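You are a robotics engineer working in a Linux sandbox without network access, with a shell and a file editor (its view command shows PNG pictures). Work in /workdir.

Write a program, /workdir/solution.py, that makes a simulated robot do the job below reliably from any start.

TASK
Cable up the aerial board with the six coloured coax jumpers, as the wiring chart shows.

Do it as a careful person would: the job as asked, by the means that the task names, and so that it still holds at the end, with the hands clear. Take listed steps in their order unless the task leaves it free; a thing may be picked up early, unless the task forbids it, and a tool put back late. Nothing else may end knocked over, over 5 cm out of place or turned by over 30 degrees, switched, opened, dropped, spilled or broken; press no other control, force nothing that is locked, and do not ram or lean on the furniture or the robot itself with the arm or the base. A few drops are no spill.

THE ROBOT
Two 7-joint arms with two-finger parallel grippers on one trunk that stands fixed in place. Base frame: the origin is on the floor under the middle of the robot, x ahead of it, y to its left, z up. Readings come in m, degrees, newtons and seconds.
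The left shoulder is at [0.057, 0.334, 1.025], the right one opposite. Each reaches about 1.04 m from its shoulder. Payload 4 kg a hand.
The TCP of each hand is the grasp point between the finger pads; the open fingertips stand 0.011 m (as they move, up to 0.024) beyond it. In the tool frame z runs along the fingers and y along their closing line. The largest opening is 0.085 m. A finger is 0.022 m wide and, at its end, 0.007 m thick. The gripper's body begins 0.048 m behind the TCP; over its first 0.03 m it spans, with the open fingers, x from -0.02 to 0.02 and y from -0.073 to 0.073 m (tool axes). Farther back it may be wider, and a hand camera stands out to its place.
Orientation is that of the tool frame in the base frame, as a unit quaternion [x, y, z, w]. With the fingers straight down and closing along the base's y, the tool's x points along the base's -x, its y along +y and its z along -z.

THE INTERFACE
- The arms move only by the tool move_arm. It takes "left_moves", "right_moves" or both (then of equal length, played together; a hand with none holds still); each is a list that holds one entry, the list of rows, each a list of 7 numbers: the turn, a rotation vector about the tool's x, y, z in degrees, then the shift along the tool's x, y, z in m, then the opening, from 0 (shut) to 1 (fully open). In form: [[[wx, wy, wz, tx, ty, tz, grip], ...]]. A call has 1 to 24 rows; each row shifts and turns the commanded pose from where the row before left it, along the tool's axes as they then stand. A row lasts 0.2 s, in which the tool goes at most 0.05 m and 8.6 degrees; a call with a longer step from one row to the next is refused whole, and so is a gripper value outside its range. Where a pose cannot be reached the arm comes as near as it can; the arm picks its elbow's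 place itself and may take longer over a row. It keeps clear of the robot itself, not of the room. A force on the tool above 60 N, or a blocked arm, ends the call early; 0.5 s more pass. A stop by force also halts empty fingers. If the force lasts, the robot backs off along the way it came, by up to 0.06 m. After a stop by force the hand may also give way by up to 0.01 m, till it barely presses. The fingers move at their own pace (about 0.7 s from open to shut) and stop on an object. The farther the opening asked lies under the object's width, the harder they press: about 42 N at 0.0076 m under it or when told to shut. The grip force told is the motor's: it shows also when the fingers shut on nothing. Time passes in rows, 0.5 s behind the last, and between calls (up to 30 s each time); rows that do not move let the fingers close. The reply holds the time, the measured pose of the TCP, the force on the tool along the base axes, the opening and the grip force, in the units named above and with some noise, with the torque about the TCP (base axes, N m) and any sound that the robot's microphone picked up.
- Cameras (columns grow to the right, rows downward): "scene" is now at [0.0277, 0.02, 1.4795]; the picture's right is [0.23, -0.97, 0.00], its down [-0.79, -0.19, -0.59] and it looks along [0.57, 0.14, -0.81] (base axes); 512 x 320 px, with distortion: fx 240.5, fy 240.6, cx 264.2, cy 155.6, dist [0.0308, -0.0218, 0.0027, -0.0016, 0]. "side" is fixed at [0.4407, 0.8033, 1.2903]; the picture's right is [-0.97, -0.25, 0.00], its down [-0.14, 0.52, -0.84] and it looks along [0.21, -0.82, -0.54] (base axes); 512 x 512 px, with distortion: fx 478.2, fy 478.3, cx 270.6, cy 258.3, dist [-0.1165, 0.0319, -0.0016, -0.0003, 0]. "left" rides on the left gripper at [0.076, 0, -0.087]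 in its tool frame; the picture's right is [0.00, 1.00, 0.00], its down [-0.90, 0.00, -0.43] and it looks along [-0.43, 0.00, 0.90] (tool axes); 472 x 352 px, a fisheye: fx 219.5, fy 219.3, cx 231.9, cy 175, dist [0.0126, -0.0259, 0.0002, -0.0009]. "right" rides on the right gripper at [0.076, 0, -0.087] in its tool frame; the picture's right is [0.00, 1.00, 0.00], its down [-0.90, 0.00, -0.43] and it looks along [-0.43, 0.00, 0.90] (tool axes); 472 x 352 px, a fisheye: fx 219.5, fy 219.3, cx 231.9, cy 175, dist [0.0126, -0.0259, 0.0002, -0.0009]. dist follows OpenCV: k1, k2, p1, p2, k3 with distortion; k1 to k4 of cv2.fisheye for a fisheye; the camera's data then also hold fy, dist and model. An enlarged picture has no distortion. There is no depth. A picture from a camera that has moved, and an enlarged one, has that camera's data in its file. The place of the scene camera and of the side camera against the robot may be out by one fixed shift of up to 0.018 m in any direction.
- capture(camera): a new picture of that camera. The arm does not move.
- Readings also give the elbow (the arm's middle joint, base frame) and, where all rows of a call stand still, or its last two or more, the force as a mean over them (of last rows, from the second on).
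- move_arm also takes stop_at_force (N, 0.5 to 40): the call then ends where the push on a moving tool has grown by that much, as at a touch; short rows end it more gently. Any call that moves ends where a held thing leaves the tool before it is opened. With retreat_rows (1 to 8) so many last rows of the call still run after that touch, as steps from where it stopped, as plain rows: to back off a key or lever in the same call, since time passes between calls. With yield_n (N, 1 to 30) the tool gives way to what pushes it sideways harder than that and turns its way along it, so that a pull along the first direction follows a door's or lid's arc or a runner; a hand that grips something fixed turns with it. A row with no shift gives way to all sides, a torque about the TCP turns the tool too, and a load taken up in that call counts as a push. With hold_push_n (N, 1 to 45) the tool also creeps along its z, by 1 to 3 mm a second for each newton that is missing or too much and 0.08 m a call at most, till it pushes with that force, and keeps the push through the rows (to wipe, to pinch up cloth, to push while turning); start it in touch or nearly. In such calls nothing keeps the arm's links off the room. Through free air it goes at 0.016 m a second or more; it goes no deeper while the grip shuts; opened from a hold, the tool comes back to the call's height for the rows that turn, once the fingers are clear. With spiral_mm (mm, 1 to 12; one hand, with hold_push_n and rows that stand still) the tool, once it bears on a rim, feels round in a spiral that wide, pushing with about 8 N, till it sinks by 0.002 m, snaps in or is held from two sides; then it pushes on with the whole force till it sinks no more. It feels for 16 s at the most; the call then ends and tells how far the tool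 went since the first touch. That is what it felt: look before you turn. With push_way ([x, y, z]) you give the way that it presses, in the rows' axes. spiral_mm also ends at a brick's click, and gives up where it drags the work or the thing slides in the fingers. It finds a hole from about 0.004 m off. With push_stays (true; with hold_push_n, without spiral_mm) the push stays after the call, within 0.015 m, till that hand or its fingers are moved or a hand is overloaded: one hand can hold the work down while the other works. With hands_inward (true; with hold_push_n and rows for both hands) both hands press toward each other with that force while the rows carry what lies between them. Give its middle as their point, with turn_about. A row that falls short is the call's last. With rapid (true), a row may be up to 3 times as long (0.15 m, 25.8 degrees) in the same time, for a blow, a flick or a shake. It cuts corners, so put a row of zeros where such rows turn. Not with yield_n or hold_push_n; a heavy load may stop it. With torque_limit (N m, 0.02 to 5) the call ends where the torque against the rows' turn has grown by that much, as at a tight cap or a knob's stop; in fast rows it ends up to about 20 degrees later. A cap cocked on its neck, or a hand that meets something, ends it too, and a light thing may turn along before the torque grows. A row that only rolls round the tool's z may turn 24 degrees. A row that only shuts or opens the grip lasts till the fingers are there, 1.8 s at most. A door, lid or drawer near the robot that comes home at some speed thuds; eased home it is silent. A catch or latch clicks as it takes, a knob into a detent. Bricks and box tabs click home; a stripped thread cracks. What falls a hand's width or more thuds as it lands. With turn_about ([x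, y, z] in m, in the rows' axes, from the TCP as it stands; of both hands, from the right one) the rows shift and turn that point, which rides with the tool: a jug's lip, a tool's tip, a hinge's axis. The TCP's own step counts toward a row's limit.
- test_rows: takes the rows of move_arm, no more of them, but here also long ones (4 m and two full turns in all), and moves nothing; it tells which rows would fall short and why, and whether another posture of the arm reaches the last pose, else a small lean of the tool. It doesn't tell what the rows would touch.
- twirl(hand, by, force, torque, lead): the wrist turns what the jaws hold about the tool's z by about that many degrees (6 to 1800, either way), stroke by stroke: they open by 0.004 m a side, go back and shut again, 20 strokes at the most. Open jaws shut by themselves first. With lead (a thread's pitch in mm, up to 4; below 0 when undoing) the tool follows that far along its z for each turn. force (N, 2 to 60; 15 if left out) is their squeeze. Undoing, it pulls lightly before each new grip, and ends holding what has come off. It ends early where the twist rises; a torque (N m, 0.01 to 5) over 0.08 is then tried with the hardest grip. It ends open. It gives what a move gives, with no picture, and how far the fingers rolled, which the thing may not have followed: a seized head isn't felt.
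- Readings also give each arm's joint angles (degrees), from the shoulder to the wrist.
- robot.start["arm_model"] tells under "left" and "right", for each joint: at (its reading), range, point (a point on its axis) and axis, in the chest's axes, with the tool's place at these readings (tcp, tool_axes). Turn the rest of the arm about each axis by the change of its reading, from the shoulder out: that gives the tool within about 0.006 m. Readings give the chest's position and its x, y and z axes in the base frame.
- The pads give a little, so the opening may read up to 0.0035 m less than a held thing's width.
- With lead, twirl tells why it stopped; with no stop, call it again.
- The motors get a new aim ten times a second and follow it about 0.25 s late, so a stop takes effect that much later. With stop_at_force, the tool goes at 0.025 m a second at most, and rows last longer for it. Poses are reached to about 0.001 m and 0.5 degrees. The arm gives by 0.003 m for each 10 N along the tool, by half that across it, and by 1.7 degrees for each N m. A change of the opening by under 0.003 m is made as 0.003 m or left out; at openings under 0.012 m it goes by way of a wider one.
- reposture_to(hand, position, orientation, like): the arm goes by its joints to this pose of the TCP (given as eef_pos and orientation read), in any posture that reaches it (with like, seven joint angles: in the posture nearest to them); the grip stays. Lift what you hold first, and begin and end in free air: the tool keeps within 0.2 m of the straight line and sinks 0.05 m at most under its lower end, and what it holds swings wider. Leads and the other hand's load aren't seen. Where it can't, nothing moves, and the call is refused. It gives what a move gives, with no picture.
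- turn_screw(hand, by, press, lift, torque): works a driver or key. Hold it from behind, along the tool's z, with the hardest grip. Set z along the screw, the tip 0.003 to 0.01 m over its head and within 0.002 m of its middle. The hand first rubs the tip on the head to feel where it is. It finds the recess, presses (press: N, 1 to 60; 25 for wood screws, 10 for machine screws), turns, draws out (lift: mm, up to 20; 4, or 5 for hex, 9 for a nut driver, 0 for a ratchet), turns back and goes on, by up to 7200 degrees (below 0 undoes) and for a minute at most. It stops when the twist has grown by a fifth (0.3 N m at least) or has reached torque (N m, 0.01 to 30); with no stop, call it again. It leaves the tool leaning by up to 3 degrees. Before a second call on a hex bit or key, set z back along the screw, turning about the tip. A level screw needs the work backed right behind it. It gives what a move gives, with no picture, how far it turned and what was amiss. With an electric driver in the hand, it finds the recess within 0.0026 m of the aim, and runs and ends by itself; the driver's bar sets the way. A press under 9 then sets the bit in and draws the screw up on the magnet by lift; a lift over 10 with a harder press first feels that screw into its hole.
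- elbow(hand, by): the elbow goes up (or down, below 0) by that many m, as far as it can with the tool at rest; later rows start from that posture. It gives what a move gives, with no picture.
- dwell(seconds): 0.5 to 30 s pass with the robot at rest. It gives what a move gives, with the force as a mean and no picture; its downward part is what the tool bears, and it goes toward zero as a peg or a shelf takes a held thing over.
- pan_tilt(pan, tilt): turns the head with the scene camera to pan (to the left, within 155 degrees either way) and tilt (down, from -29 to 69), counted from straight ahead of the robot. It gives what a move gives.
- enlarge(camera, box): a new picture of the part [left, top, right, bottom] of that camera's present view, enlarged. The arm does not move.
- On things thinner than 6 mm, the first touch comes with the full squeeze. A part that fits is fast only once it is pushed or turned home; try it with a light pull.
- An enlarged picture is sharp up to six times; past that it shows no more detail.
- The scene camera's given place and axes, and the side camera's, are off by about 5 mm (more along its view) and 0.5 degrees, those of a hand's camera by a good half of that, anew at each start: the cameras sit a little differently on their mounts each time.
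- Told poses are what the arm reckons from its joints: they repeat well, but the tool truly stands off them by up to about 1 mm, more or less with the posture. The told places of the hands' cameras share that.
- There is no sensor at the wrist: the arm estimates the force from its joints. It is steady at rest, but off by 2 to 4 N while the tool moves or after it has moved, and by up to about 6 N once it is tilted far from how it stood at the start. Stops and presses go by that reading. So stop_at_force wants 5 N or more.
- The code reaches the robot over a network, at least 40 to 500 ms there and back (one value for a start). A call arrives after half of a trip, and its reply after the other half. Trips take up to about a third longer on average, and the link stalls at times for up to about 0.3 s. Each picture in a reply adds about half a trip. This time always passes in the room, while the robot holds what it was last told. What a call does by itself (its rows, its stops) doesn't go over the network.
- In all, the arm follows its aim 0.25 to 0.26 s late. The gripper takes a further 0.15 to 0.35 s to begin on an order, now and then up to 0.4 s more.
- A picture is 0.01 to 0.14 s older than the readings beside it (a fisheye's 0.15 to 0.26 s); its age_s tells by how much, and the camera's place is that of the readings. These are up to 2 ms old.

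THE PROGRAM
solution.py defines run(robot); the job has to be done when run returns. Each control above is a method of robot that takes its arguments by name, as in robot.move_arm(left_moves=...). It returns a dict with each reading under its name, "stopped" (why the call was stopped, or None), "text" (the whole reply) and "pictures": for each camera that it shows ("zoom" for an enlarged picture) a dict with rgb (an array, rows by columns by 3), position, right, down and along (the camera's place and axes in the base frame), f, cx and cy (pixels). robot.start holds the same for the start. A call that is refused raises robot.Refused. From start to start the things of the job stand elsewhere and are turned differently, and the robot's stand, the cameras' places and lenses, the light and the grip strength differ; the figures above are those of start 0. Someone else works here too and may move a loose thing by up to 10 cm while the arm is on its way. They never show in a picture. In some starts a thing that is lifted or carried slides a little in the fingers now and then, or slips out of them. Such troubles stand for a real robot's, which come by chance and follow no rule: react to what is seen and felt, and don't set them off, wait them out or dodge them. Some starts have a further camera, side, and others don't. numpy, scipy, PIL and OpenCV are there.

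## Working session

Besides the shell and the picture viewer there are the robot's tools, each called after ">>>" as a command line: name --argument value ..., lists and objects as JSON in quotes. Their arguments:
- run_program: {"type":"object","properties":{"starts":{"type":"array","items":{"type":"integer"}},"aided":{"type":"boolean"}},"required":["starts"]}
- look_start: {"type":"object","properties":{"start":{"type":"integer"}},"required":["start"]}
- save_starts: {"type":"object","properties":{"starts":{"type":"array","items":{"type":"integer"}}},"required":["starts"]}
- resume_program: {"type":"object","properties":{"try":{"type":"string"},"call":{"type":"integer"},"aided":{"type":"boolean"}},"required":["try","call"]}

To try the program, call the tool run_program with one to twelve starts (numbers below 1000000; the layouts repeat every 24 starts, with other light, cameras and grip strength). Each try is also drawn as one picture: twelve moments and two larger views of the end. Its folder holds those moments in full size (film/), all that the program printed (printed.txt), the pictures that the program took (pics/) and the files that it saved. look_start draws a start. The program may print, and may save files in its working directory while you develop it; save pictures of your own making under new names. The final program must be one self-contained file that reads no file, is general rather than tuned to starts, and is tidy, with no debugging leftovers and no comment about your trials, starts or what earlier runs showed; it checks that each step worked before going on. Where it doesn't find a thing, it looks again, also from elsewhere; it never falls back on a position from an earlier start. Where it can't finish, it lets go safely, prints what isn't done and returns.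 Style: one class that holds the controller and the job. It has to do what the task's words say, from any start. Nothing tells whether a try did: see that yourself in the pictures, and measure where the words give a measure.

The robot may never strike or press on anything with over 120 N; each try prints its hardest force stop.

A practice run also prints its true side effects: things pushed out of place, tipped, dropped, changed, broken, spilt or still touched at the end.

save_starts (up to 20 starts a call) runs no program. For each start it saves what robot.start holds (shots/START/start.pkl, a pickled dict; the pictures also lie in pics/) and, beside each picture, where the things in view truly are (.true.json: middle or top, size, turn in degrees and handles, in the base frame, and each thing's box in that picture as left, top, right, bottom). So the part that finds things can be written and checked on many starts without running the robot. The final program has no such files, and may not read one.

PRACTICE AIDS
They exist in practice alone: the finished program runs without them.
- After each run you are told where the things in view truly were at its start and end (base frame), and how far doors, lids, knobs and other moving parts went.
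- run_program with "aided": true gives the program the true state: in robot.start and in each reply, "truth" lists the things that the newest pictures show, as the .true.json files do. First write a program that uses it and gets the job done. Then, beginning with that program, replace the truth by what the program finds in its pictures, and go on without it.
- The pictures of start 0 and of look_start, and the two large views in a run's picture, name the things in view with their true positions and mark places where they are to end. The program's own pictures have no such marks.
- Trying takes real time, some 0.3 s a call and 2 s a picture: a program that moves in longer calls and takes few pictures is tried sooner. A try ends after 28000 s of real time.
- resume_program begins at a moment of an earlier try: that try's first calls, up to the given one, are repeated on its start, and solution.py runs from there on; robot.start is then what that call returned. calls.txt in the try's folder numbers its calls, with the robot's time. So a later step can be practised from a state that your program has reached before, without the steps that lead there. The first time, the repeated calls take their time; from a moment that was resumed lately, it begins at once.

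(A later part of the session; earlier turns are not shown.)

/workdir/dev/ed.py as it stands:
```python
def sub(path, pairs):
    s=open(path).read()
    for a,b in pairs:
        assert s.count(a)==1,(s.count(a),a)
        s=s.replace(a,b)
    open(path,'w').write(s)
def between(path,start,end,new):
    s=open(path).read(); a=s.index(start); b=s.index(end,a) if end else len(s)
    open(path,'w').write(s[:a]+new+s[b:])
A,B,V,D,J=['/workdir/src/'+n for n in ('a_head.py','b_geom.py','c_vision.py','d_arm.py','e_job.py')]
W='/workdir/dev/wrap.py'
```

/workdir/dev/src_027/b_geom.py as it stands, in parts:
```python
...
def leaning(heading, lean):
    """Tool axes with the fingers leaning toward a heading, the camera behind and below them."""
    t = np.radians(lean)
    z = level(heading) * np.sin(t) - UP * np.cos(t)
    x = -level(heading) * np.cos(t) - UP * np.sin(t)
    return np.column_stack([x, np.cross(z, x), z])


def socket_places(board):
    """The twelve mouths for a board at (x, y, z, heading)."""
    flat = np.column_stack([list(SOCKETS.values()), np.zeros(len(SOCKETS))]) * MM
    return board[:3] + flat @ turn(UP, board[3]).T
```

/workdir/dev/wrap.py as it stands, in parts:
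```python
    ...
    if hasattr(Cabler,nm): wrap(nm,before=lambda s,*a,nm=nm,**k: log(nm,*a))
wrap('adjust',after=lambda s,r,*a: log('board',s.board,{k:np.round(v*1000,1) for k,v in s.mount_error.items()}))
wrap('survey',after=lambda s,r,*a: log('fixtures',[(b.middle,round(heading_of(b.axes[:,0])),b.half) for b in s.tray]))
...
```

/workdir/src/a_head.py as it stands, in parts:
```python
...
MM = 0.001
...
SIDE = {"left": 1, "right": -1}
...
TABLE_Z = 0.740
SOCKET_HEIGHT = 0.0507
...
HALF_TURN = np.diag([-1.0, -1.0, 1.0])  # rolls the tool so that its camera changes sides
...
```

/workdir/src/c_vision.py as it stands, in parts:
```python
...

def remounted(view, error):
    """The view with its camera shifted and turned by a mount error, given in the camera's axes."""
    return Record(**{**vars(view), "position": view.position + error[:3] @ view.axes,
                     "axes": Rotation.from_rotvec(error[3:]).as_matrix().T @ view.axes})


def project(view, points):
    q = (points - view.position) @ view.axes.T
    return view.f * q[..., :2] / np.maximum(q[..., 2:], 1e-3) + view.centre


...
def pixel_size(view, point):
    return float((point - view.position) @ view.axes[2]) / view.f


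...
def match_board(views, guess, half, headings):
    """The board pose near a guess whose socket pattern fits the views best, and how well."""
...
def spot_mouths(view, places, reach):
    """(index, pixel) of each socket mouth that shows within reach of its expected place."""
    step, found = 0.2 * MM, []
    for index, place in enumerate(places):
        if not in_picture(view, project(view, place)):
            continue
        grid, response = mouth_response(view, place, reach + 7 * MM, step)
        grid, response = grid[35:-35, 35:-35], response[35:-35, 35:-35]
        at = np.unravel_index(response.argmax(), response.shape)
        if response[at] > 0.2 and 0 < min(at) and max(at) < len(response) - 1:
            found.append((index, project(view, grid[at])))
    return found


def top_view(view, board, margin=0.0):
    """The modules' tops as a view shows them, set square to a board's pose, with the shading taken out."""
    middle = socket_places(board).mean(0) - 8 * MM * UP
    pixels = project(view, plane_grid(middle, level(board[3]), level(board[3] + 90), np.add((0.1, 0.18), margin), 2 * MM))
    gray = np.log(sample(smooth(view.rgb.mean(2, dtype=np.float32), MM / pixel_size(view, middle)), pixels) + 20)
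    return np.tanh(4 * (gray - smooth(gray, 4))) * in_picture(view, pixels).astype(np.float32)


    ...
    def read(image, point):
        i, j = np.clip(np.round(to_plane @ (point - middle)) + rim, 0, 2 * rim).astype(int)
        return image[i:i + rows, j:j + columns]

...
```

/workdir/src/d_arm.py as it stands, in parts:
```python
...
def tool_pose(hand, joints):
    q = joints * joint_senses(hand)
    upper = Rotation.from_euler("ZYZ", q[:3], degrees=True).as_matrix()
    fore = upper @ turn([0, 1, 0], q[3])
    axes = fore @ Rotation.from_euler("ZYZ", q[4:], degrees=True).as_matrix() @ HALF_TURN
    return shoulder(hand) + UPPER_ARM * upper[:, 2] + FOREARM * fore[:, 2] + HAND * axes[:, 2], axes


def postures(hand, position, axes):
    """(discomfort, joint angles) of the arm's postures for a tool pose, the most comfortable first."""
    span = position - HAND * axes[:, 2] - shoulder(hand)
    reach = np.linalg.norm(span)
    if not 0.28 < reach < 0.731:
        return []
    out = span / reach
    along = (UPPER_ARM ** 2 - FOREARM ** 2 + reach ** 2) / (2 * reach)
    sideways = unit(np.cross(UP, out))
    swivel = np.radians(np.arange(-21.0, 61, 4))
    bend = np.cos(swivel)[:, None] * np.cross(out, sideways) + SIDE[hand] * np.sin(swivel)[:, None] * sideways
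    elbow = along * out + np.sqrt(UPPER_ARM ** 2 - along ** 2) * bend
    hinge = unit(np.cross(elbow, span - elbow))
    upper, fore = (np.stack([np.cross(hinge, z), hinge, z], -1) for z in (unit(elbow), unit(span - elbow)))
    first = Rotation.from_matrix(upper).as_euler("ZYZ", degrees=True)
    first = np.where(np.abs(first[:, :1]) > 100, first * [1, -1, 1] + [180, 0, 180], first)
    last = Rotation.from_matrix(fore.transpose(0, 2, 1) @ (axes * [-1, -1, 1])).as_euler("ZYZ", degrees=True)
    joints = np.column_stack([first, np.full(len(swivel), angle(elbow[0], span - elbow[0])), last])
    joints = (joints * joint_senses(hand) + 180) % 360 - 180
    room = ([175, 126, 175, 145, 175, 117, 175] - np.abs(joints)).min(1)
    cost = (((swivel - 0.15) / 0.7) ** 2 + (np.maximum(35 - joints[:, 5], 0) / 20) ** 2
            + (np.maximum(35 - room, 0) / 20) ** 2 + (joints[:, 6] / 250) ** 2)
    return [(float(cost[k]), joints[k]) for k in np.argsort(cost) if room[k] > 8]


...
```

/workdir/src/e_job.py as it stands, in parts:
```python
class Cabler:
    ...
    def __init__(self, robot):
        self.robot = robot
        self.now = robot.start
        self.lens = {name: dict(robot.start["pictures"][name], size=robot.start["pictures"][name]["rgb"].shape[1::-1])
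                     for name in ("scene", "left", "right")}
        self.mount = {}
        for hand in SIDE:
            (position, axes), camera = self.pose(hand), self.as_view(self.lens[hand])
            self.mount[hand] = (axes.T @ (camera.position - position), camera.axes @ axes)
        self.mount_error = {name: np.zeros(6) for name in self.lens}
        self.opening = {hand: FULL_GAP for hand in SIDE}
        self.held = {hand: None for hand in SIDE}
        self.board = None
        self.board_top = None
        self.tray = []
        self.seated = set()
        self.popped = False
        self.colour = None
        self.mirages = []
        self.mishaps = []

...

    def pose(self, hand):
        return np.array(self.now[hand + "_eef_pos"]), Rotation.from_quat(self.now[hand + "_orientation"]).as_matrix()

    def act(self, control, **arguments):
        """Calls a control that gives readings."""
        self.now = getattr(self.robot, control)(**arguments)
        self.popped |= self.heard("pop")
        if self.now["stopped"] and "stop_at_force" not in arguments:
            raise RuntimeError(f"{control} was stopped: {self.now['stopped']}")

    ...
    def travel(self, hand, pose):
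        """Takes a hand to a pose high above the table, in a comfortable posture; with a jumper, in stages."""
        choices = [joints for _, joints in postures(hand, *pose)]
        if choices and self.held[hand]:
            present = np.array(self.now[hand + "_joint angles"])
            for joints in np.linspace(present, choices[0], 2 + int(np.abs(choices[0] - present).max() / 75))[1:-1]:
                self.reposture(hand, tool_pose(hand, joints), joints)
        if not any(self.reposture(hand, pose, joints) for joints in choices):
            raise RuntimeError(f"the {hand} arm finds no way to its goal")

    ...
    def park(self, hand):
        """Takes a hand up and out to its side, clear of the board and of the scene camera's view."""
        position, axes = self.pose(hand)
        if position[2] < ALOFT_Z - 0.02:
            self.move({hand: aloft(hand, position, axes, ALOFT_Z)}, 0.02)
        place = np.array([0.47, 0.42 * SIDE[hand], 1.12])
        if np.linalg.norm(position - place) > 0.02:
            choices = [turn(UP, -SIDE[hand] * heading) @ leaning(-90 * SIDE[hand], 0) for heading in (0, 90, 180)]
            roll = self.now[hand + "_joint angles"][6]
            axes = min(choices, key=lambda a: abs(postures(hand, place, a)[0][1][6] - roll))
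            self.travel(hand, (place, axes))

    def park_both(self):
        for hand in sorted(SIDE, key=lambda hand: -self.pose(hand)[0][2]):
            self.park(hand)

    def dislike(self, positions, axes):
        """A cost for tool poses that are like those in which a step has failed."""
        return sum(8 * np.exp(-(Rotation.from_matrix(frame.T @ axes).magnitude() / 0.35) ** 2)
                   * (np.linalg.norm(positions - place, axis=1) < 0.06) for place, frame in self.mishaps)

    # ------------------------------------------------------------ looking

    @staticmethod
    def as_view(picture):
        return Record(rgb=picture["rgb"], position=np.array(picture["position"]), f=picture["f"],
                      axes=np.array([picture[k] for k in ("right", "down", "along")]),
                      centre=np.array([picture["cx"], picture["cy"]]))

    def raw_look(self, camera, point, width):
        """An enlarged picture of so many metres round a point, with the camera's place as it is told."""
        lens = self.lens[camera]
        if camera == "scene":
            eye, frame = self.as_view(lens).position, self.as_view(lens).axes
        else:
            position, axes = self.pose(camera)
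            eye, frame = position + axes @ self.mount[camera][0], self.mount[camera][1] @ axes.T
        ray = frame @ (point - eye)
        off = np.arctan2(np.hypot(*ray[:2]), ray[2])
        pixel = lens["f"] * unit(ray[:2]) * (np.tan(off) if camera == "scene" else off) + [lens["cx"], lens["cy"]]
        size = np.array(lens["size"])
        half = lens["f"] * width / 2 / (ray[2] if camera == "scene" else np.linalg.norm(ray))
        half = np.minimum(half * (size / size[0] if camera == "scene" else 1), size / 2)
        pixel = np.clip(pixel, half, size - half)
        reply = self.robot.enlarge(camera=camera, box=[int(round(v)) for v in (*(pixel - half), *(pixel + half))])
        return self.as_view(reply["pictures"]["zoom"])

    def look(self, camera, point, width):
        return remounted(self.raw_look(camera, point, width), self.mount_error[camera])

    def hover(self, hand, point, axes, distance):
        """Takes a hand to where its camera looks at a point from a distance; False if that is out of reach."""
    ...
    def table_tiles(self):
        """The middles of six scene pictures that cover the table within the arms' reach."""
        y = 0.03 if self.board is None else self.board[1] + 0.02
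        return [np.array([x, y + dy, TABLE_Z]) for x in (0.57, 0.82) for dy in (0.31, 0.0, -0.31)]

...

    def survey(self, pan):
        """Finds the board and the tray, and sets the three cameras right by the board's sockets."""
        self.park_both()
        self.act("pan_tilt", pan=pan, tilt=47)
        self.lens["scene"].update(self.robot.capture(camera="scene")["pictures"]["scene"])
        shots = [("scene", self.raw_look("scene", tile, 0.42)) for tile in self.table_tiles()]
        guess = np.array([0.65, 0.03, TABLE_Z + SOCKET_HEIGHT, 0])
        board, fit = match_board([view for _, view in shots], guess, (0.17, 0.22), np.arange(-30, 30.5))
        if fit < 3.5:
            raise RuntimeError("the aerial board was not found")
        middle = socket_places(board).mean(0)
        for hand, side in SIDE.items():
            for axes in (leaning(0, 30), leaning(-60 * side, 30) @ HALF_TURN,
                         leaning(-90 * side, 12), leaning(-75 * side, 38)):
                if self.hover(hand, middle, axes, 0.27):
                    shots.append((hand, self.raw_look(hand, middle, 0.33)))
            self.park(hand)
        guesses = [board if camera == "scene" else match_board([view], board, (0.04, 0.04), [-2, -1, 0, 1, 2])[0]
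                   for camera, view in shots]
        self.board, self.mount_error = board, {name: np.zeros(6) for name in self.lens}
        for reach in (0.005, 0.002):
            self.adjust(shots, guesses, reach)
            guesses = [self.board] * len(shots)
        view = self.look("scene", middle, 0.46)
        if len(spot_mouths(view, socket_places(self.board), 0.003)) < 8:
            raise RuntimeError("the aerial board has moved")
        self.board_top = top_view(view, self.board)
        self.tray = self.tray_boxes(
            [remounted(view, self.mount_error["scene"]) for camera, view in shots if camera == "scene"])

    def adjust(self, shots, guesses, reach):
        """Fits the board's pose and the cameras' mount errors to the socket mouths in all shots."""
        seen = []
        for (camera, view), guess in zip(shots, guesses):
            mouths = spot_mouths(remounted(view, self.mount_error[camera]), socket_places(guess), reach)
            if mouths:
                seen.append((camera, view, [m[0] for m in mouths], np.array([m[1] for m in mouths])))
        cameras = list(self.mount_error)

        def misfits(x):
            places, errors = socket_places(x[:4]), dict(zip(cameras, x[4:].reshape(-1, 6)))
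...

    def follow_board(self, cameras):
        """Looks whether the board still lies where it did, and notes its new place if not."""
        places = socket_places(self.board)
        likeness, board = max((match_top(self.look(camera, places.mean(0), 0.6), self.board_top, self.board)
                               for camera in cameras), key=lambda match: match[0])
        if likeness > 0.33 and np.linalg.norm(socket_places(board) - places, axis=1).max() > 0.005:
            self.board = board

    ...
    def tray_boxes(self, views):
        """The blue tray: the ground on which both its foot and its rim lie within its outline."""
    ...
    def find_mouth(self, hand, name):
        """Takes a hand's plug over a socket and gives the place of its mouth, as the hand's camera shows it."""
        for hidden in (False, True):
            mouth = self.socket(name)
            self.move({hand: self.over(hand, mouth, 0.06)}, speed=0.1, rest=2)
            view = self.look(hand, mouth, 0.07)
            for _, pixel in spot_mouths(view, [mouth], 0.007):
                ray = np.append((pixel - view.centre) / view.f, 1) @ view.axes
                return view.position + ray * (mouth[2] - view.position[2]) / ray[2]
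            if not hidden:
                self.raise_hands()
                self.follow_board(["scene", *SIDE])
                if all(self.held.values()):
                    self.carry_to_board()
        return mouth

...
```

```bash
cd /workdir; grep -l "left the tool" runs/*/log.txt; for r in 030_start5 030_start11; do n=$(grep -n "left the tool" runs/$r/log.txt | head -1 | cut -d: -f1); sed -n "$((n-14)),$((n+6))p" runs/$r/log.txt | cut -c1-220; echo; done; grep -h "  ! " runs/*/log.txt | sed 's/^[0-9]* [0-9]* *//' | cut -c1-110 | sed 's/[0-9.-]\+/N/g' | sort | uniq -c | sort -rn | head -20
```

```text
runs/020_start4/log.txt
runs/030_start11/log.txt
runs/030_start5/log.txt
380 613    reposture left [0.47 0.42 1.12] [-26.  15. -20.  76.   5.  90.  97.] [-24.  15. -16.  76.   4.  90.  98.]
381 615    move right 5 [0.6735, -0.0806, 1.0008] [ -5.  45. -13.  69. -44.  62. -83.] [0.6, 0.4, -2.1] 0.0305
382 618    reposture right [ 0.47 -0.42  1.12] [-26.  15. -20.  76.   5.  90. -83.] [-26.  16. -18.  76.   5.  90. -82.]
383 618   top 0.91 [0. 0. 0. 0.]
389 618   lying [0.8486 0.1837 0.7471] 85 0.25 err [-0.4 -1.3  0.1] tilt 90
389 618   grasp left 5.4 [0.844  0.1872 0.7691] z [ 0.2394 -0.4156 -0.8775] y [0.9663 0.1899 0.1736] x [-0.0945  0.8895 -0.4471] D 0.710
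390 625    move left 3 [0.4701, 0.4202, 1.1197] [-24.  15. -16.  76.   4.  90.  99.] [-0.4, -0.4, 0.8] 0.0305
391 636    reposture left [0.832 0.208 1.   ] [ -3.  55.  -8.  38. -21.  65. -92.] [ -3.  55.  -6.  38. -23.  66. -91.]
392 638    move left 8 [0.8321, 0.2072, 0.8128] [ -2.  70.  -5.  36. -24.  62. -89.] [-2.7, 1.4, 1.9] 0.0305
393 638   lying [0.8489 0.1826 0.7471] 85 0.37 err [-0.1 -2.4  0.1] tilt 90
393 638   grasp left 5.5 [0.8443 0.1861 0.7691] z [ 0.2363 -0.4174 -0.8775] y [0.9677 0.1828 0.1736] x [-0.0879  0.8902 -0.4471] D 0.712
394 640    move left 2 [0.8411, 0.1921, 0.7828] [ -0.  74.  -4.  32. -23.  61. -90.] [-2.8, 1.6, 1.9] 0.0305
395 641    move left 1 [0.8443, 0.1866, 0.769] [  0.  76.  -4.  30. -24.  61. -90.] [-3.7, 2.2, 5.1] 0.0305
396 643    move left 3 [0.8446, 0.1861, 0.7686] [  0.  76.  -4.  30. -24.  61. -90.] [-3.3, 1.6, 4.3] 0.0135
397 645   ! move_arm stopped in row 3 (left hand): the held thing left the tool; the commanded pose is now the measured one |  | ['stopped in row 3 (left hand): the held thing left the tool; the commanded pose is now the
397 645    move left 3 [0.8344, 0.2029, 0.8023] [ -1.  71.  -4.  35. -24.  61. -89.] [-3.4, 1.3, -0.1] 0.0
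397 645 TROUBLE call 397 blue jumper: move_arm was stopped: stopped in row 3 (left hand): the held thing left the tool; the commanded pose is now the measured one
398 645   truth [(array([0.8  , 0.194, 0.747]), 90), (array([0.846, 0.197, 0.747]), 90)]
400 648    move left 3 [0.8344, 0.2029, 0.8021] [ -1.  71.  -4.  35. -24.  61. -89.] [-3.3, 1.4, -0.2] 0.03
401 650    move left 7 [0.8337, 0.2027, 1.0005] [ -2.  55.  -5.  36. -24.  66. -91.] [-3.8, 0.7, 1.5] 0.03
402 652    move right 1 [0.4698, -0.4199, 1.1197] [-26.  16. -18.  75.   5.  90. -82.] [0.3, 0.0, -0.1] 0.0305

534 760   lying [ 0.7163 -0.3082  0.7487] 175 0.4 
534 760   lying [ 0.7204 -0.2602  0.7487] 176 0.31 
534 760   lying [ 0.7166 -0.3082  0.7487] 176 0.41 
534 760   lying [ 0.7202 -0.2602  0.7487] 175 0.39 
534 760   grasp right 1.1 [ 0.7122 -0.3078  0.7685] z [ 0.3082 -0.0231 -0.9511] y [ 0.0746  0.9972 -0.    ] x [-0.9484  0.071  -0.309 ] D 0.559
535 765    move right 3 [0.4704, -0.4196, 1.1203] [-25.  16. -18.  75.   5.  90.  98.] [-2.3, -0.2, 1.1] 0.0304
536 768    reposture right [ 0.697 -0.307  1.   ] [-19.  40. -45.  70.  37.  65. 149.] [-18.  41. -43.  69.  36.  64. 151.]
537 771    move right 8 [0.6965, -0.3066, 0.816] [-16.  52. -35.  84.  48.  41. 138.] [-2.6, -1.0, 3.4] 0.0304
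538 771   lying [ 0.7172 -0.3072  0.7487] 176 0.4 
538 771   grasp right 1.2 [ 0.7128 -0.3069  0.7685] z [ 0.3083 -0.0214 -0.9511] y [ 0.0692  0.9976 -0.    ] x [-0.9488  0.0658 -0.309 ] D 0.560
539 772    move right 2 [0.7084, -0.3067, 0.7822] [-15.  56. -33.  82.  50.  38. 138.] [-2.5, -1.2, 1.5] 0.0304
540 774    move right 1 [0.7127, -0.3063, 0.7663] [-14.  57. -32.  81.  51.  37. 136.] [-1.5, -0.9, 1.8] 0.0304
541 775    move right 3 [0.7128, -0.3067, 0.7668] [-14.  57. -32.  81.  51.  37. 137.] [-2.5, 0.7, 2.4] 0.0139
542 776    move right 3 [0.6999, -0.306, 0.8051] [-15.  53. -34.  83.  49.  40. 138.] [-2.7, -1.5, 1.4] 0.0139
543 779   ! move_arm stopped in row 9 (right hand): the held thing left the tool; the commanded pose is now the measured one |  | ['heard: thud\nstopped in row 9 (right hand): the held thing left the tool; the commanded 
543 779    move right 18 [0.7004, -0.3058, 0.9706] [-19.  42. -43.  73.  39.  59. 148.] [-1.9, -1.2, 1.8] 0.0
543 779 TROUBLE call 543 green jumper: move_arm was stopped: stopped in row 9 (right hand): the held thing left the tool; the commanded pose is now the measured one
544 779   truth []
546 782    move right 3 [0.7004, -0.3057, 0.9708] [-19.  42. -43.  73.  39.  59. 148.] [-2.3, -1.3, 1.9] 0.03
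547 783    move left 1 [0.4694, 0.42, 1.1197] [-26.  16. -18.  76.   5.  90. -82.] [-0.7, -0.7, 0.8] 0.0304
548 784    move right 1 [0.7006, -0.306, 0.9995] [-19.  41. -44.  70.  37.  63. 150.] [-2.8, -1.1, 2.0] 0.03

     55 ! move_arm None |  | ['heard: snap']
      6 ! move_arm None |  | ['heard: pop']
      4 ! move_arm stopped in row N (right hand): it sank and bears again, or is held from two sides; the commanded po
      3 ! move_arm stopped in row N (right hand): the held thing left the tool; the commanded pose is now the measured
      1 ! move_arm stopped in row N (left hand): the held thing left the tool; the commanded pose is now the measured 
```

```bash
cd /workdir; for r in 020_start4 030_start5 030_start11; do grep -n -B4 "! .*left the tool" runs/$r/log.txt | cut -c1-130; echo; done; sed -n '/^548 /,/== step green {.left.: False\|right.: False/p' runs/030_start11/log.txt | grep -v "   move\|reposture" | cut -c1-150 | head -20
```

```text
28-49 90   grasp right 3.4 [ 0.8121 -0.1421  0.7701] z [ 0.2048  0.2231 -0.953 ] y [-0.8918 -0.3589 -0.2756] x [ 0.4035 -0.9063 -0
29-50 92    move right 2 [0.8094, -0.1457, 0.7842] [  8.  70.  -6.  37.  -6.  59. -74.] [-0.2, -0.3, 2.7] 0.028
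30-51 93    move right 1 [0.8114, -0.1423, 0.771] [  8.  71.  -6.  36.  -6.  58. -74.] [2.1, -0.6, 1.7] 0.028
31-52 95    move right 3 [0.8114, -0.1426, 0.7713] [  8.  71.  -6.  36.  -6.  58. -74.] [1.7, 0.2, 1.7] 0.0128
32:53 97   ! move_arm stopped in row 3 (right hand): the held thing left the tool; the commanded pose is now the measured one |  |
--
53-70 120    move right 2 [0.8137, -0.1218, 0.7842] [ 20.  67.  -5.  47.  27.  49. -80.] [-0.7, -0.4, 3.6] 0.0268
54-71 122    move right 1 [0.819, -0.1232, 0.7701] [ 19.  68.  -5.  47.  27.  47. -81.] [-0.5, 0.2, 4.3] 0.0268
55-72 123    move right 3 [0.8186, -0.1223, 0.771] [ 19.  68.  -5.  47.  27.  47. -81.] [-0.9, 0.5, 4.0] 0.0132
56-73 125    move right 3 [0.8016, -0.1182, 0.8067] [ 20.  63.  -5.  51.  26.  48. -82.] [-0.3, 0.5, 0.2] 0.0128
57:74 126   ! move_arm stopped in row 4 (right hand): the held thing left the tool; the commanded pose is now the measured one |  

507-393 638   grasp left 5.5 [0.8443 0.1861 0.7691] z [ 0.2363 -0.4174 -0.8775] y [0.9677 0.1828 0.1736] x [-0.0879  0.8902 -0.447
508-394 640    move left 2 [0.8411, 0.1921, 0.7828] [ -0.  74.  -4.  32. -23.  61. -90.] [-2.8, 1.6, 1.9] 0.0305
509-395 641    move left 1 [0.8443, 0.1866, 0.769] [  0.  76.  -4.  30. -24.  61. -90.] [-3.7, 2.2, 5.1] 0.0305
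510-396 643    move left 3 [0.8446, 0.1861, 0.7686] [  0.  76.  -4.  30. -24.  61. -90.] [-3.3, 1.6, 4.3] 0.0135
511:397 645   ! move_arm stopped in row 3 (left hand): the held thing left the tool; the commanded pose is now the measured one | 

687-539 772    move right 2 [0.7084, -0.3067, 0.7822] [-15.  56. -33.  82.  50.  38. 138.] [-2.5, -1.2, 1.5] 0.0304
688-540 774    move right 1 [0.7127, -0.3063, 0.7663] [-14.  57. -32.  81.  51.  37. 136.] [-1.5, -0.9, 1.8] 0.0304
689-541 775    move right 3 [0.7128, -0.3067, 0.7668] [-14.  57. -32.  81.  51.  37. 137.] [-2.5, 0.7, 2.4] 0.0139
690-542 776    move right 3 [0.6999, -0.306, 0.8051] [-15.  53. -34.  83.  49.  40. 138.] [-2.7, -1.5, 1.4] 0.0139
691:543 779   ! move_arm stopped in row 9 (right hand): the held thing left the tool; the commanded pose is now the measured one |

548 784 == step green {'left': None, 'right': None} 8
548 784 pick_up
550 787   top 0.80 [0. 0. 0. 0.]
556 787   lying [ 0.6943 -0.3122  0.7487] 154 0.39 
556 787   lying [ 0.7125 -0.2586  0.7487] 150 0.39 
556 787   lying [ 0.6943 -0.3121  0.7487] 154 0.4 
556 787   lying [ 0.7125 -0.2585  0.7487] 150 0.38 
556 787   grasp right 0.5 [ 0.6961 -0.313   0.7663] z [-0.  0. -1.] y [ 0.4446  0.8957 -0.    ] x [-0.8957  0.4446  0.    ] D 0.638
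560 798   lying [ 0.6952 -0.3112  0.7487] 153 0.4 
560 798   grasp right 0.5 [ 0.697  -0.3121  0.7663] z [-0.  0. -1.] y [ 0.4503  0.8929 -0.    ] x [-0.8929  0.4503  0.    ] D 0.639
565 808 == step green {'left': None, 'right': False} 8
```

```bash
cd /workdir; cp -r src dev/src_030; cat > /tmp/e1.py <<'EOF'
exec(open('/workdir/dev/ed.py').read())
between(V,'def remounted','def project','''def corrected(view, error):
    """A view with its camera put right by a shift and a turn in its own axes, and by its arm's joint errors."""
    position, axes = view.position + error[:3] @ view.axes, view.axes.T @ Rotation.from_rotvec(error[3:6]).as_matrix()
    if view.camera in SIDE:
        position, axes = true_pose(view.camera, view.joints, error[6:], position, axes)
    return Record(**{**vars(view), "position": position, "axes": axes.T})


''')
sub(D,[('''def postures(hand''','''def true_pose(hand, joints, joint_errors, position, axes):
    """Where something that rides on a tool truly is, if the arm's joint readings are out by so much (rad)."""
    told, true = tool_pose(hand, joints), tool_pose(hand, joints + np.degrees(joint_errors))
    spin = true[1] @ told[1].T
    return true[0] + spin @ (position - told[0]), spin @ axes


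def postures(hand''')])
sub(J,[('''        self.mount = {}
        for hand in SIDE:
            (position, axes), camera = self.pose(hand), self.as_view(self.lens[hand])
            self.mount[hand] = (axes.T @ (camera.position - position), camera.axes @ axes)
        self.mount_error = {name: np.zeros(6) for name in self.lens}
''','''        self.errors = {name: np.zeros(13) for name in self.lens}
        self.mount = {}
        for hand in SIDE:
            (position, axes), camera = self.pose(hand), self.as_view(hand, self.lens[hand])
            self.mount[hand] = (axes.T @ (camera.position - position), camera.axes @ axes)
'''),
('''    def pose(self, hand):
        return np.array(self.now[hand + "_eef_pos"]), Rotation.from_quat(self.now[hand + "_orientation"]).as_matrix()
''','''    def joints(self, hand):
        return np.array(self.now[hand + "_joint angles"])

    def pose(self, hand):
        axes = Rotation.from_quat(self.now[hand + "_orientation"]).as_matrix()
        return true_pose(hand, self.joints(hand), self.errors[hand][6:], self.now[hand + "_eef_pos"], axes)
'''),
('''            present = np.array(self.now[hand + "_joint angles"])
''','''            present = self.joints(hand)
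'''),
('''roll = self.now[hand + "_joint angles"][6]''','''roll = self.joints(hand)[6]'''),
('''    @staticmethod
    def as_view(picture):
        return Record(rgb=picture["rgb"], position=np.array(picture["position"]), f=picture["f"],
                      axes=np.array([picture[k] for k in ("right", "down", "along")]),
                      centre=np.array([picture["cx"], picture["cy"]]))
''','''    def as_view(self, camera, picture):
        return Record(camera=camera, joints=self.joints(camera) if camera in SIDE else None, rgb=picture["rgb"],
                      position=np.array(picture["position"]), f=picture["f"],
                      axes=np.array([picture[k] for k in ("right", "down", "along")]),
                      centre=np.array([picture["cx"], picture["cy"]]))
'''),
('''eye, frame = self.as_view(lens).position, self.as_view(lens).axes''','''eye, frame = lens["position"], self.as_view(camera, lens).axes'''),
('''return self.as_view(reply["pictures"]["zoom"])''','''return self.as_view(camera, reply["pictures"]["zoom"])'''),
('''return remounted(self.raw_look(camera, point, width), self.mount_error[camera])''','''return corrected(self.raw_look(camera, point, width), self.errors[camera])'''),
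])
between(J,'    def survey(','    def follow_board','''    def survey(self, pan):
        """Finds the board and the tray, and sets the cameras and the arms right by the board's sockets."""
        self.errors = {name: np.zeros(13) for name in self.lens}
        self.park_both()
        self.act("pan_tilt", pan=pan, tilt=47)
        self.lens["scene"].update(self.robot.capture(camera="scene")["pictures"]["scene"])
        tiles = [self.raw_look("scene", tile, 0.42) for tile in self.table_tiles()]
        guess = np.array([0.65, 0.03, TABLE_Z + SOCKET_HEIGHT, 0])
        self.board, fit = match_board(tiles, guess, (0.17, 0.22), np.arange(-30, 30.5))
        if fit < 3.5:
            raise RuntimeError("the aerial board was not found")
        middle, close = socket_places(self.board).mean(0), []
        for hand, side in SIDE.items():
            for axes in (leaning(0, 30), leaning(-60 * side, 30) @ HALF_TURN, leaning(-35 * side, 8),
                         leaning(-90 * side, 12), leaning(-75 * side, 38)):
                if self.hover(hand, middle, axes, 0.27):
                    close.append(self.raw_look(hand, middle, 0.33))
            self.park(hand)
        guesses = [match_board([view], self.board, (0.04, 0.04), np.arange(-2, 2.5))[0] for view in close]
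        self.adjust(tiles + close, [self.board] * len(tiles) + guesses, 0.005)
        self.adjust(tiles + close, [self.board] * len(tiles + close), 0.002)
        view = self.look("scene", middle, 0.46)
        if len(spot_mouths(view, socket_places(self.board), 0.003)) < 8:
            raise RuntimeError("the aerial board has moved")
        self.board_top = top_view(view, self.board)
        self.tray = self.tray_boxes([corrected(view, self.errors["scene"]) for view in tiles])

    def adjust(self, views, guesses, reach):
        """Fits the board's pose and the errors of cameras and arms to the socket mouths in all views."""
        seen = []
        for view, guess in zip(views, guesses):
            mouths = spot_mouths(corrected(view, self.errors[view.camera]), socket_places(guess), reach)
            if mouths:
                seen.append((view, list(mouths), np.array(list(mouths.values()))))

        def unpack(x):
            return x[:4], dict(zip(self.errors, x[4:].reshape(-1, 13)))

        def misfits(board, errors):
            return [(project(corrected(view, errors[view.camera]), socket_places(board)[index]) - pixels)
                    * pixel_size(view, socket_places(board).mean(0)) / MM for view, index, pixels in seen]

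        def residuals(x):
            board, errors = unpack(x)
            priors = [error * np.repeat([25, 60], [6, 7]) for error in errors.values()]
            return np.concatenate([m.ravel() for m in misfits(board, errors)] + priors)

        start = np.concatenate([self.board, *self.errors.values()])
        board, errors = unpack(least_squares(residuals, start, loss="soft_l1", f_scale=0.4,
                                             x_scale=[MM] * 3 + [0.3] + [MM] * 39).x)
        for camera in errors:
            good = [(np.hypot(*m.T) < 1).sum() for m, s in zip(misfits(board, errors), seen) if s[0].camera == camera]
            if sum(good) < (8 if camera == "scene" else 16):
                raise RuntimeError(f"the {camera} camera saw too few sockets")
        self.board, self.errors = board, errors

''')
sub(V,[('''    """(index, pixel) of each socket mouth that shows within reach of its expected place."""
    step, found = 0.2 * MM, []''','''    """{index: pixel} for each socket mouth that shows within reach of its expected place."""
    step, found = 0.2 * MM, {}'''),
('''found.append((index, project(view, grid[at])))''','''found[index] = project(view, grid[at])''')])
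sub(J,[('''for _, pixel in spot_mouths(view, [mouth], 0.007):''','''for pixel in spot_mouths(view, [mouth], 0.007).values():''')])
sub(W,[("for k,v in s.mount_error.items()}","for k,v in s.errors.items()}")])
EOF
python /tmp/e1.py; grep -n "mount_error\|remounted" src/* dev/wrap.py
```

```text
(no output)
```

```bash
cd /workdir; awk '/== step white/{f=1} /== step yellow/{f=0} f' runs/030_start5/log.txt | grep -v "   move\|reposture\|lying\|  grasp" | cut -c1-150 | head -120
```

```text
40 78 == step white {'left': None, 'right': None} 0
40 78 pick_up
41 78   top 0.98 [0. 0. 0. 0.]
56 112 == step white {'left': False, 'right': None} 0
56 112 take_hanging right
64 137   hanging [ 0.6084 -0.006   0.9685] [ 0.1402 -0.0323 -0.9896] 8 [0.56 0.44] err [ 0.4 -2.   0.5] tilt 10 1.5s
64 137    plan_take 4.9 lean 57 head 1
64 137    plan_take 4.9 lean 57 head 1
64 137    plan_take 4.9 lean 57 head 1
67 141   hanging [ 0.6083 -0.0062  0.9687] [ 0.1435 -0.0432 -0.9887] 9 [0.5  0.43] err [ 0.3 -2.2  0.7] tilt 10 1.0s
69 145   follow [ 0.  -0.2 -0.1] 0.55 err [ 0.4 -2.4  0.6] tilt 10
71 148   held right [ 7.9 -1.3 13.9] ang 42.1 True score 0.30 tilt 15 err [-6.7 -1.8  1.3] tilt 9
71 148 == step white {'left': False, 'right': True} 0
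71 148 hand_over left
76 158 == step white {'left': None, 'right': True} 0
76 158 take_hanging left
81 162   hanging [0.6132 0.0104 0.993 ] [-0.2358  0.4127 -0.8798] 28 [0.43 0.53] err [ 0.2 -1.6  1. ] tilt 27 1.3s
81 162    plan_take 11.4 lean 34 head -114
81 162    plan_take 21.2 lean 31 head -116
81 162    plan_take 7.3 lean 36 head -110
81 162    plan_take 7.0 lean 43 head -102
82 166    plan_take 7.3 lean 36 head -110
85 169   hanging [0.6132 0.0104 0.9932] [-0.2331  0.4116 -0.881 ] 28 [0.55 0.51] err [ 0.2 -1.6  1.2] tilt 27 1.3s
85 169    plan_take 8.5 lean 33 head -113
88 172   hanging [0.6132 0.0104 0.9931] [-0.233   0.409  -0.8823] 28 [0.54 0.52] err [ 0.2 -1.6  1.1] tilt 27 1.1s
90 176   follow [ 0.7 -0.3  0.6] 0.34 err [-0.1  7.1  5.7] tilt 27
92 179   held left [-1.   0.8 26. ] ang 46.7 False score 0.34 tilt 28 err [0.7 1.1 2.2] tilt 27
92 179 == step white {'left': False, 'right': True} 0
92 179 hand_over left
95 185 == step white {'left': None, 'right': True} 0
95 185 take_hanging left
100 189   hanging [0.6085 0.0118 0.986 ] [-0.2769  0.4051 -0.8713] 29 [0.44 0.51] err [ 0.5 -2.2  1. ] tilt 28 1.3s
100 189    plan_take 10.8 lean 34 head -114
100 189    plan_take 20.4 lean 34 head -114
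100 189    plan_take 7.4 lean 36 head -110
100 189    plan_take 7.1 lean 46 head -100
100 189    plan_take 10.8 lean 34 head -114
103 194   hanging [0.6081 0.0119 0.986 ] [-0.2644  0.4078 -0.8739] 29 [0.52 0.44] err [ 0.1 -2.1  1. ] tilt 28 1.0s
105 198   follow [-5.1  2.3 -2.4] 0.35 err [2.  7.2 4.6] tilt 28
107 200   follow [-2.6  1.1 -1.1] 0.30 err [1.4 6.2 4.5] tilt 28
109 200   hanging [0.5978 0.008  0.9788] [-0.3759  0.3216 -0.8691] 30 [0.45 0.23] err [-0.2 -1.   0.8] tilt 28 1.2s
109 200   hanging None [(array([0.598, 0.009, 0.978]), 28), (array([0.566, 0.   , 1.151]), 13)]
111 205   held left [ 3.3  0.1 26.9] ang 46.5 False score 0.21 tilt 17 err [2.1 1.  2. ] tilt 20
111 205 == step white {'left': False, 'right': True} 0
111 205 hand_over left
114 211 == step white {'left': None, 'right': True} 0
114 211 take_hanging left
119 215   hanging [0.6071 0.0104 0.9854] [-0.2833  0.4036 -0.87  ] 30 [0.42 0.49] err [ 0.1 -1.6  0.4] tilt 28 1.5s
119 215    plan_take 10.7 lean 34 head -114
119 215    plan_take 20.6 lean 33 head -119
119 215    plan_take 7.4 lean 36 head -110
119 215    plan_take 7.1 lean 46 head -100
119 215    plan_take 10.7 lean 34 head -114
122 220   hanging [0.6065 0.0107 0.9855] [-0.2706  0.4003 -0.8755] 29 [0.5  0.39] err [-0.5 -1.3  0.5] tilt 28 1.2s
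124 224   follow [-5.3  2.5 -3.1] 0.32 err [2.2 6.2 4.4] tilt 28
126 226   follow [-2.5  0.8 -0.4] 0.31 err [1.7 7.  4. ] tilt 28
128 229   held left [ 3.1  0.3 26.3] ang 45.6 True score 0.25 tilt 17 err [2.1 1.7 2.2] tilt 20
128 229 == step white {'left': True, 'right': True} 0
128 229 carry_to_board
131 237 plug_in left AMPLIFIER IN
135 240   held left [ 3.3  1.4 26.7] ang 46.5 False score 0.20 tilt 1 err [2.3 2.1 1. ] tilt 4
135 240 TROUBLE call 135 white jumper: the plug has shifted in the fingers
136 240   truth [(array([0.698, 0.139, 0.827]), 4), (array([0.586, 0.162, 0.9  ]), 7)]
138 245 == step white {'left': False, 'right': True} 0
138 245 hand_over left
143 255 == step white {'left': None, 'right': True} 0
143 255 take_hanging left
148 259   hanging [0.6073 0.0144 0.9845] [-0.317   0.3771 -0.8702] 30 [0.43 0.52] err [ 0.3 -1.6  0.5] tilt 28 1.2s
148 259    plan_take 9.5 lean 34 head -114
148 259    plan_take 17.6 lean 34 head -114
148 259    plan_take 7.2 lean 34 head -94
148 259    plan_take 7.2 lean 48 head -98
148 259    plan_take 9.5 lean 34 head -114
151 263   hanging [0.6068 0.0143 0.9849] [-0.3051  0.3782 -0.874 ] 29 [0.49 0.4 ] err [-0.2 -1.7  0.9] tilt 28 0.9s
153 267   follow [-4.4  2.1 -2.8] 0.30 err [1.5 6.4 4.1] tilt 28
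155 267   hanging [0.5882 0.0109 0.9953] [-0.3639 -0.4276 -0.8275] 34 [0.35 0.23] err [-12.8   0.9  16.3] tilt 28 0.9s
155 267   hanging None [(array([0.601, 0.01 , 0.979]), 28), (array([0.566, 0.001, 1.152]), 13)]
157 271   held left [ 4.8  0.3 28. ] ang 51.0 True score 0.22 tilt 21 err [1.6 1.1 1.3] tilt 22
157 271 == step white {'left': True, 'right': True} 0
157 271 carry_to_board
160 279 plug_in left AMPLIFIER IN
164 283   held left [ 5.6  0.7 27. ] ang 45.2 False score 0.16 tilt 6 err [1.4 3.3 1.2] tilt 7
164 283 TROUBLE call 164 white jumper: the plug has shifted in the fingers
165 283   truth [(array([0.698, 0.139, 0.827]), 7), (array([0.587, 0.163, 0.9  ]), 5)]
167 287 == step white {'left': False, 'right': True} 0
167 287 hand_over left
172 297 == step white {'left': None, 'right': True} 0
172 297 take_hanging left
177 301   hanging [0.6064 0.0174 0.9825] [-0.345   0.3523 -0.87  ] 30 [0.42 0.51] err [ 0.4 -1.6  0.5] tilt 28 1.2s
177 301    plan_take 9.2 lean 34 head -114
177 301    plan_take 14.4 lean 34 head -114
177 301    plan_take 7.2 lean 41 head -104
177 301    plan_take 7.4 lean 48 head -98
177 301    plan_take 9.2 lean 34 head -114
180 306   hanging [0.6058 0.0173 0.9827] [-0.3349  0.3318 -0.8819] 28 [0.53 0.46] err [-0.2 -1.7  0.7] tilt 28 1.0s
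182 310   follow [-0.6  0.8 -1.4] 0.46 err [0.2 3.  2.3] tilt 27
184 312   held left [ 6.  -0.5 24.4] ang 46.8 True score 0.41 tilt 18 err [-0.2  0.1  1.5] tilt 19
184 312 == step white {'left': True, 'right': True} 0
184 312 carry_to_board
187 320 plug_in left AMPLIFIER IN
191 324   held left [ 6.1 -0.5 22.8] ang 46.3 True score 0.32 tilt 0 err [-1.4  2.   2. ] tilt 2
195 329   press 0.0125 left 11.4 [-8.1, 3.9, 14.8] mouth [ 0.2 -0.2  0. ] off [ 0.9 -0.7] at [0.7002 0.1411] left
200 335   press 0.0125 left 7.3 [-6.8, 2.8, 11.3] mouth [ 0.2 -0.2  0. ] off [-0.3  2.1] at [0.699  0.1439] left
201 336   press 0.005 left 6.3 [-8.2, 3.1, 16.6] mouth [ 0.2 -0.2  0. ] off [-0.2  1.2] at [0.6991 0.143 ] left
202 337   press 0.011 left 4.6 [-10.7, 4.3, 27.9] mouth [ 0.2 -0.2  0. ] off [ 0.1 -0.2] at [0.6994 0.1415] left
203 339   press 0.004 left 3.8 [-12.5, 4.6, 32.1] mouth [ 0.2 -0.2  0. ] off [ 0.3 -0.6] at [0.6996 0.1412] left
204 340   press 0.004 left 2.7 [-14.1, 4.3, 37.1] mouth [ 0.2 -0.2  0. ] off [ 0.3 -1. ] at [0.6996 0.1408] left
209 347   press 0.0125 left 9.3 [-4.9, 1.9, 12.8] mouth [ 0.2 -0.2  0. ] off [ 1.  -2.1] at [0.7003 0.1397] left
212 351   press 0.0125 left 8.9 [-5.6, 2.9, 12.5] mouth [ 0.2 -0.2  0. ] off [-0.4  3.6] at [0.6989 0.1454] left
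213 352   press 0.005 left 8.9 [-7.7, 3.5, 19.2] mouth [ 0.2 -0.2  0. ] off [-0.2  3.1] at [0.6991 0.1448] left
218 358   press 0.0125 left 9.3 [-7.4, 3.5, 14.9] mouth [ 0.2 -0.2  0. ] off [ 0.8 -4.3] at [0.7001 0.1375] left
223 364   press 0.0125 left 9.1 [-7.4, 3.8, 12.9] mouth [ 0.2 -0.2  0. ] off [2.5 0.5] at [0.7018 0.1423] left
227 370   press 0.0125 left 6.6 [-3.4, 2.1, 9.4] mouth [ 0.2 -0.2  0. ] off [-0.7 -0.5] at [0.6986 0.1413] left
228 371   press 0.005 left 5.5 [-5.8, 3.5, 15.8] mouth [ 0.2 -0.2  0. ] off [-0.9 -0.5] at [0.6985 0.1413] left
229 372   press 0.011 left 4.3 [-9.2, 5.0, 28.4] mouth [ 0.2 -0.2  0. ] off [-0.4 -1.6] at [0.6989 0.1402] left
230 373   press 0.004 left 3.6 [-10.4, 5.1, 34.2] mouth [ 0.2 -0.2  0. ] off [-0.4 -2.3] at [0.6989 0.1395] left
231 374   press 0.004 left 3.1 [-11.6, 4.8, 37.9] mouth [ 0.2 -0.2  0. ] off [ 0.  -2.8] at [0.6993 0.1389] left
232 377 TROUBLE call 232 white jumper: the plug did not click into AMPLIFIER IN
233 377   truth [(array([0.699, 0.14 , 0.817]), 14), (array([0.586, 0.162, 0.9  ]), 5)]
235 382 == step white {'left': False, 'right': True} 0
```

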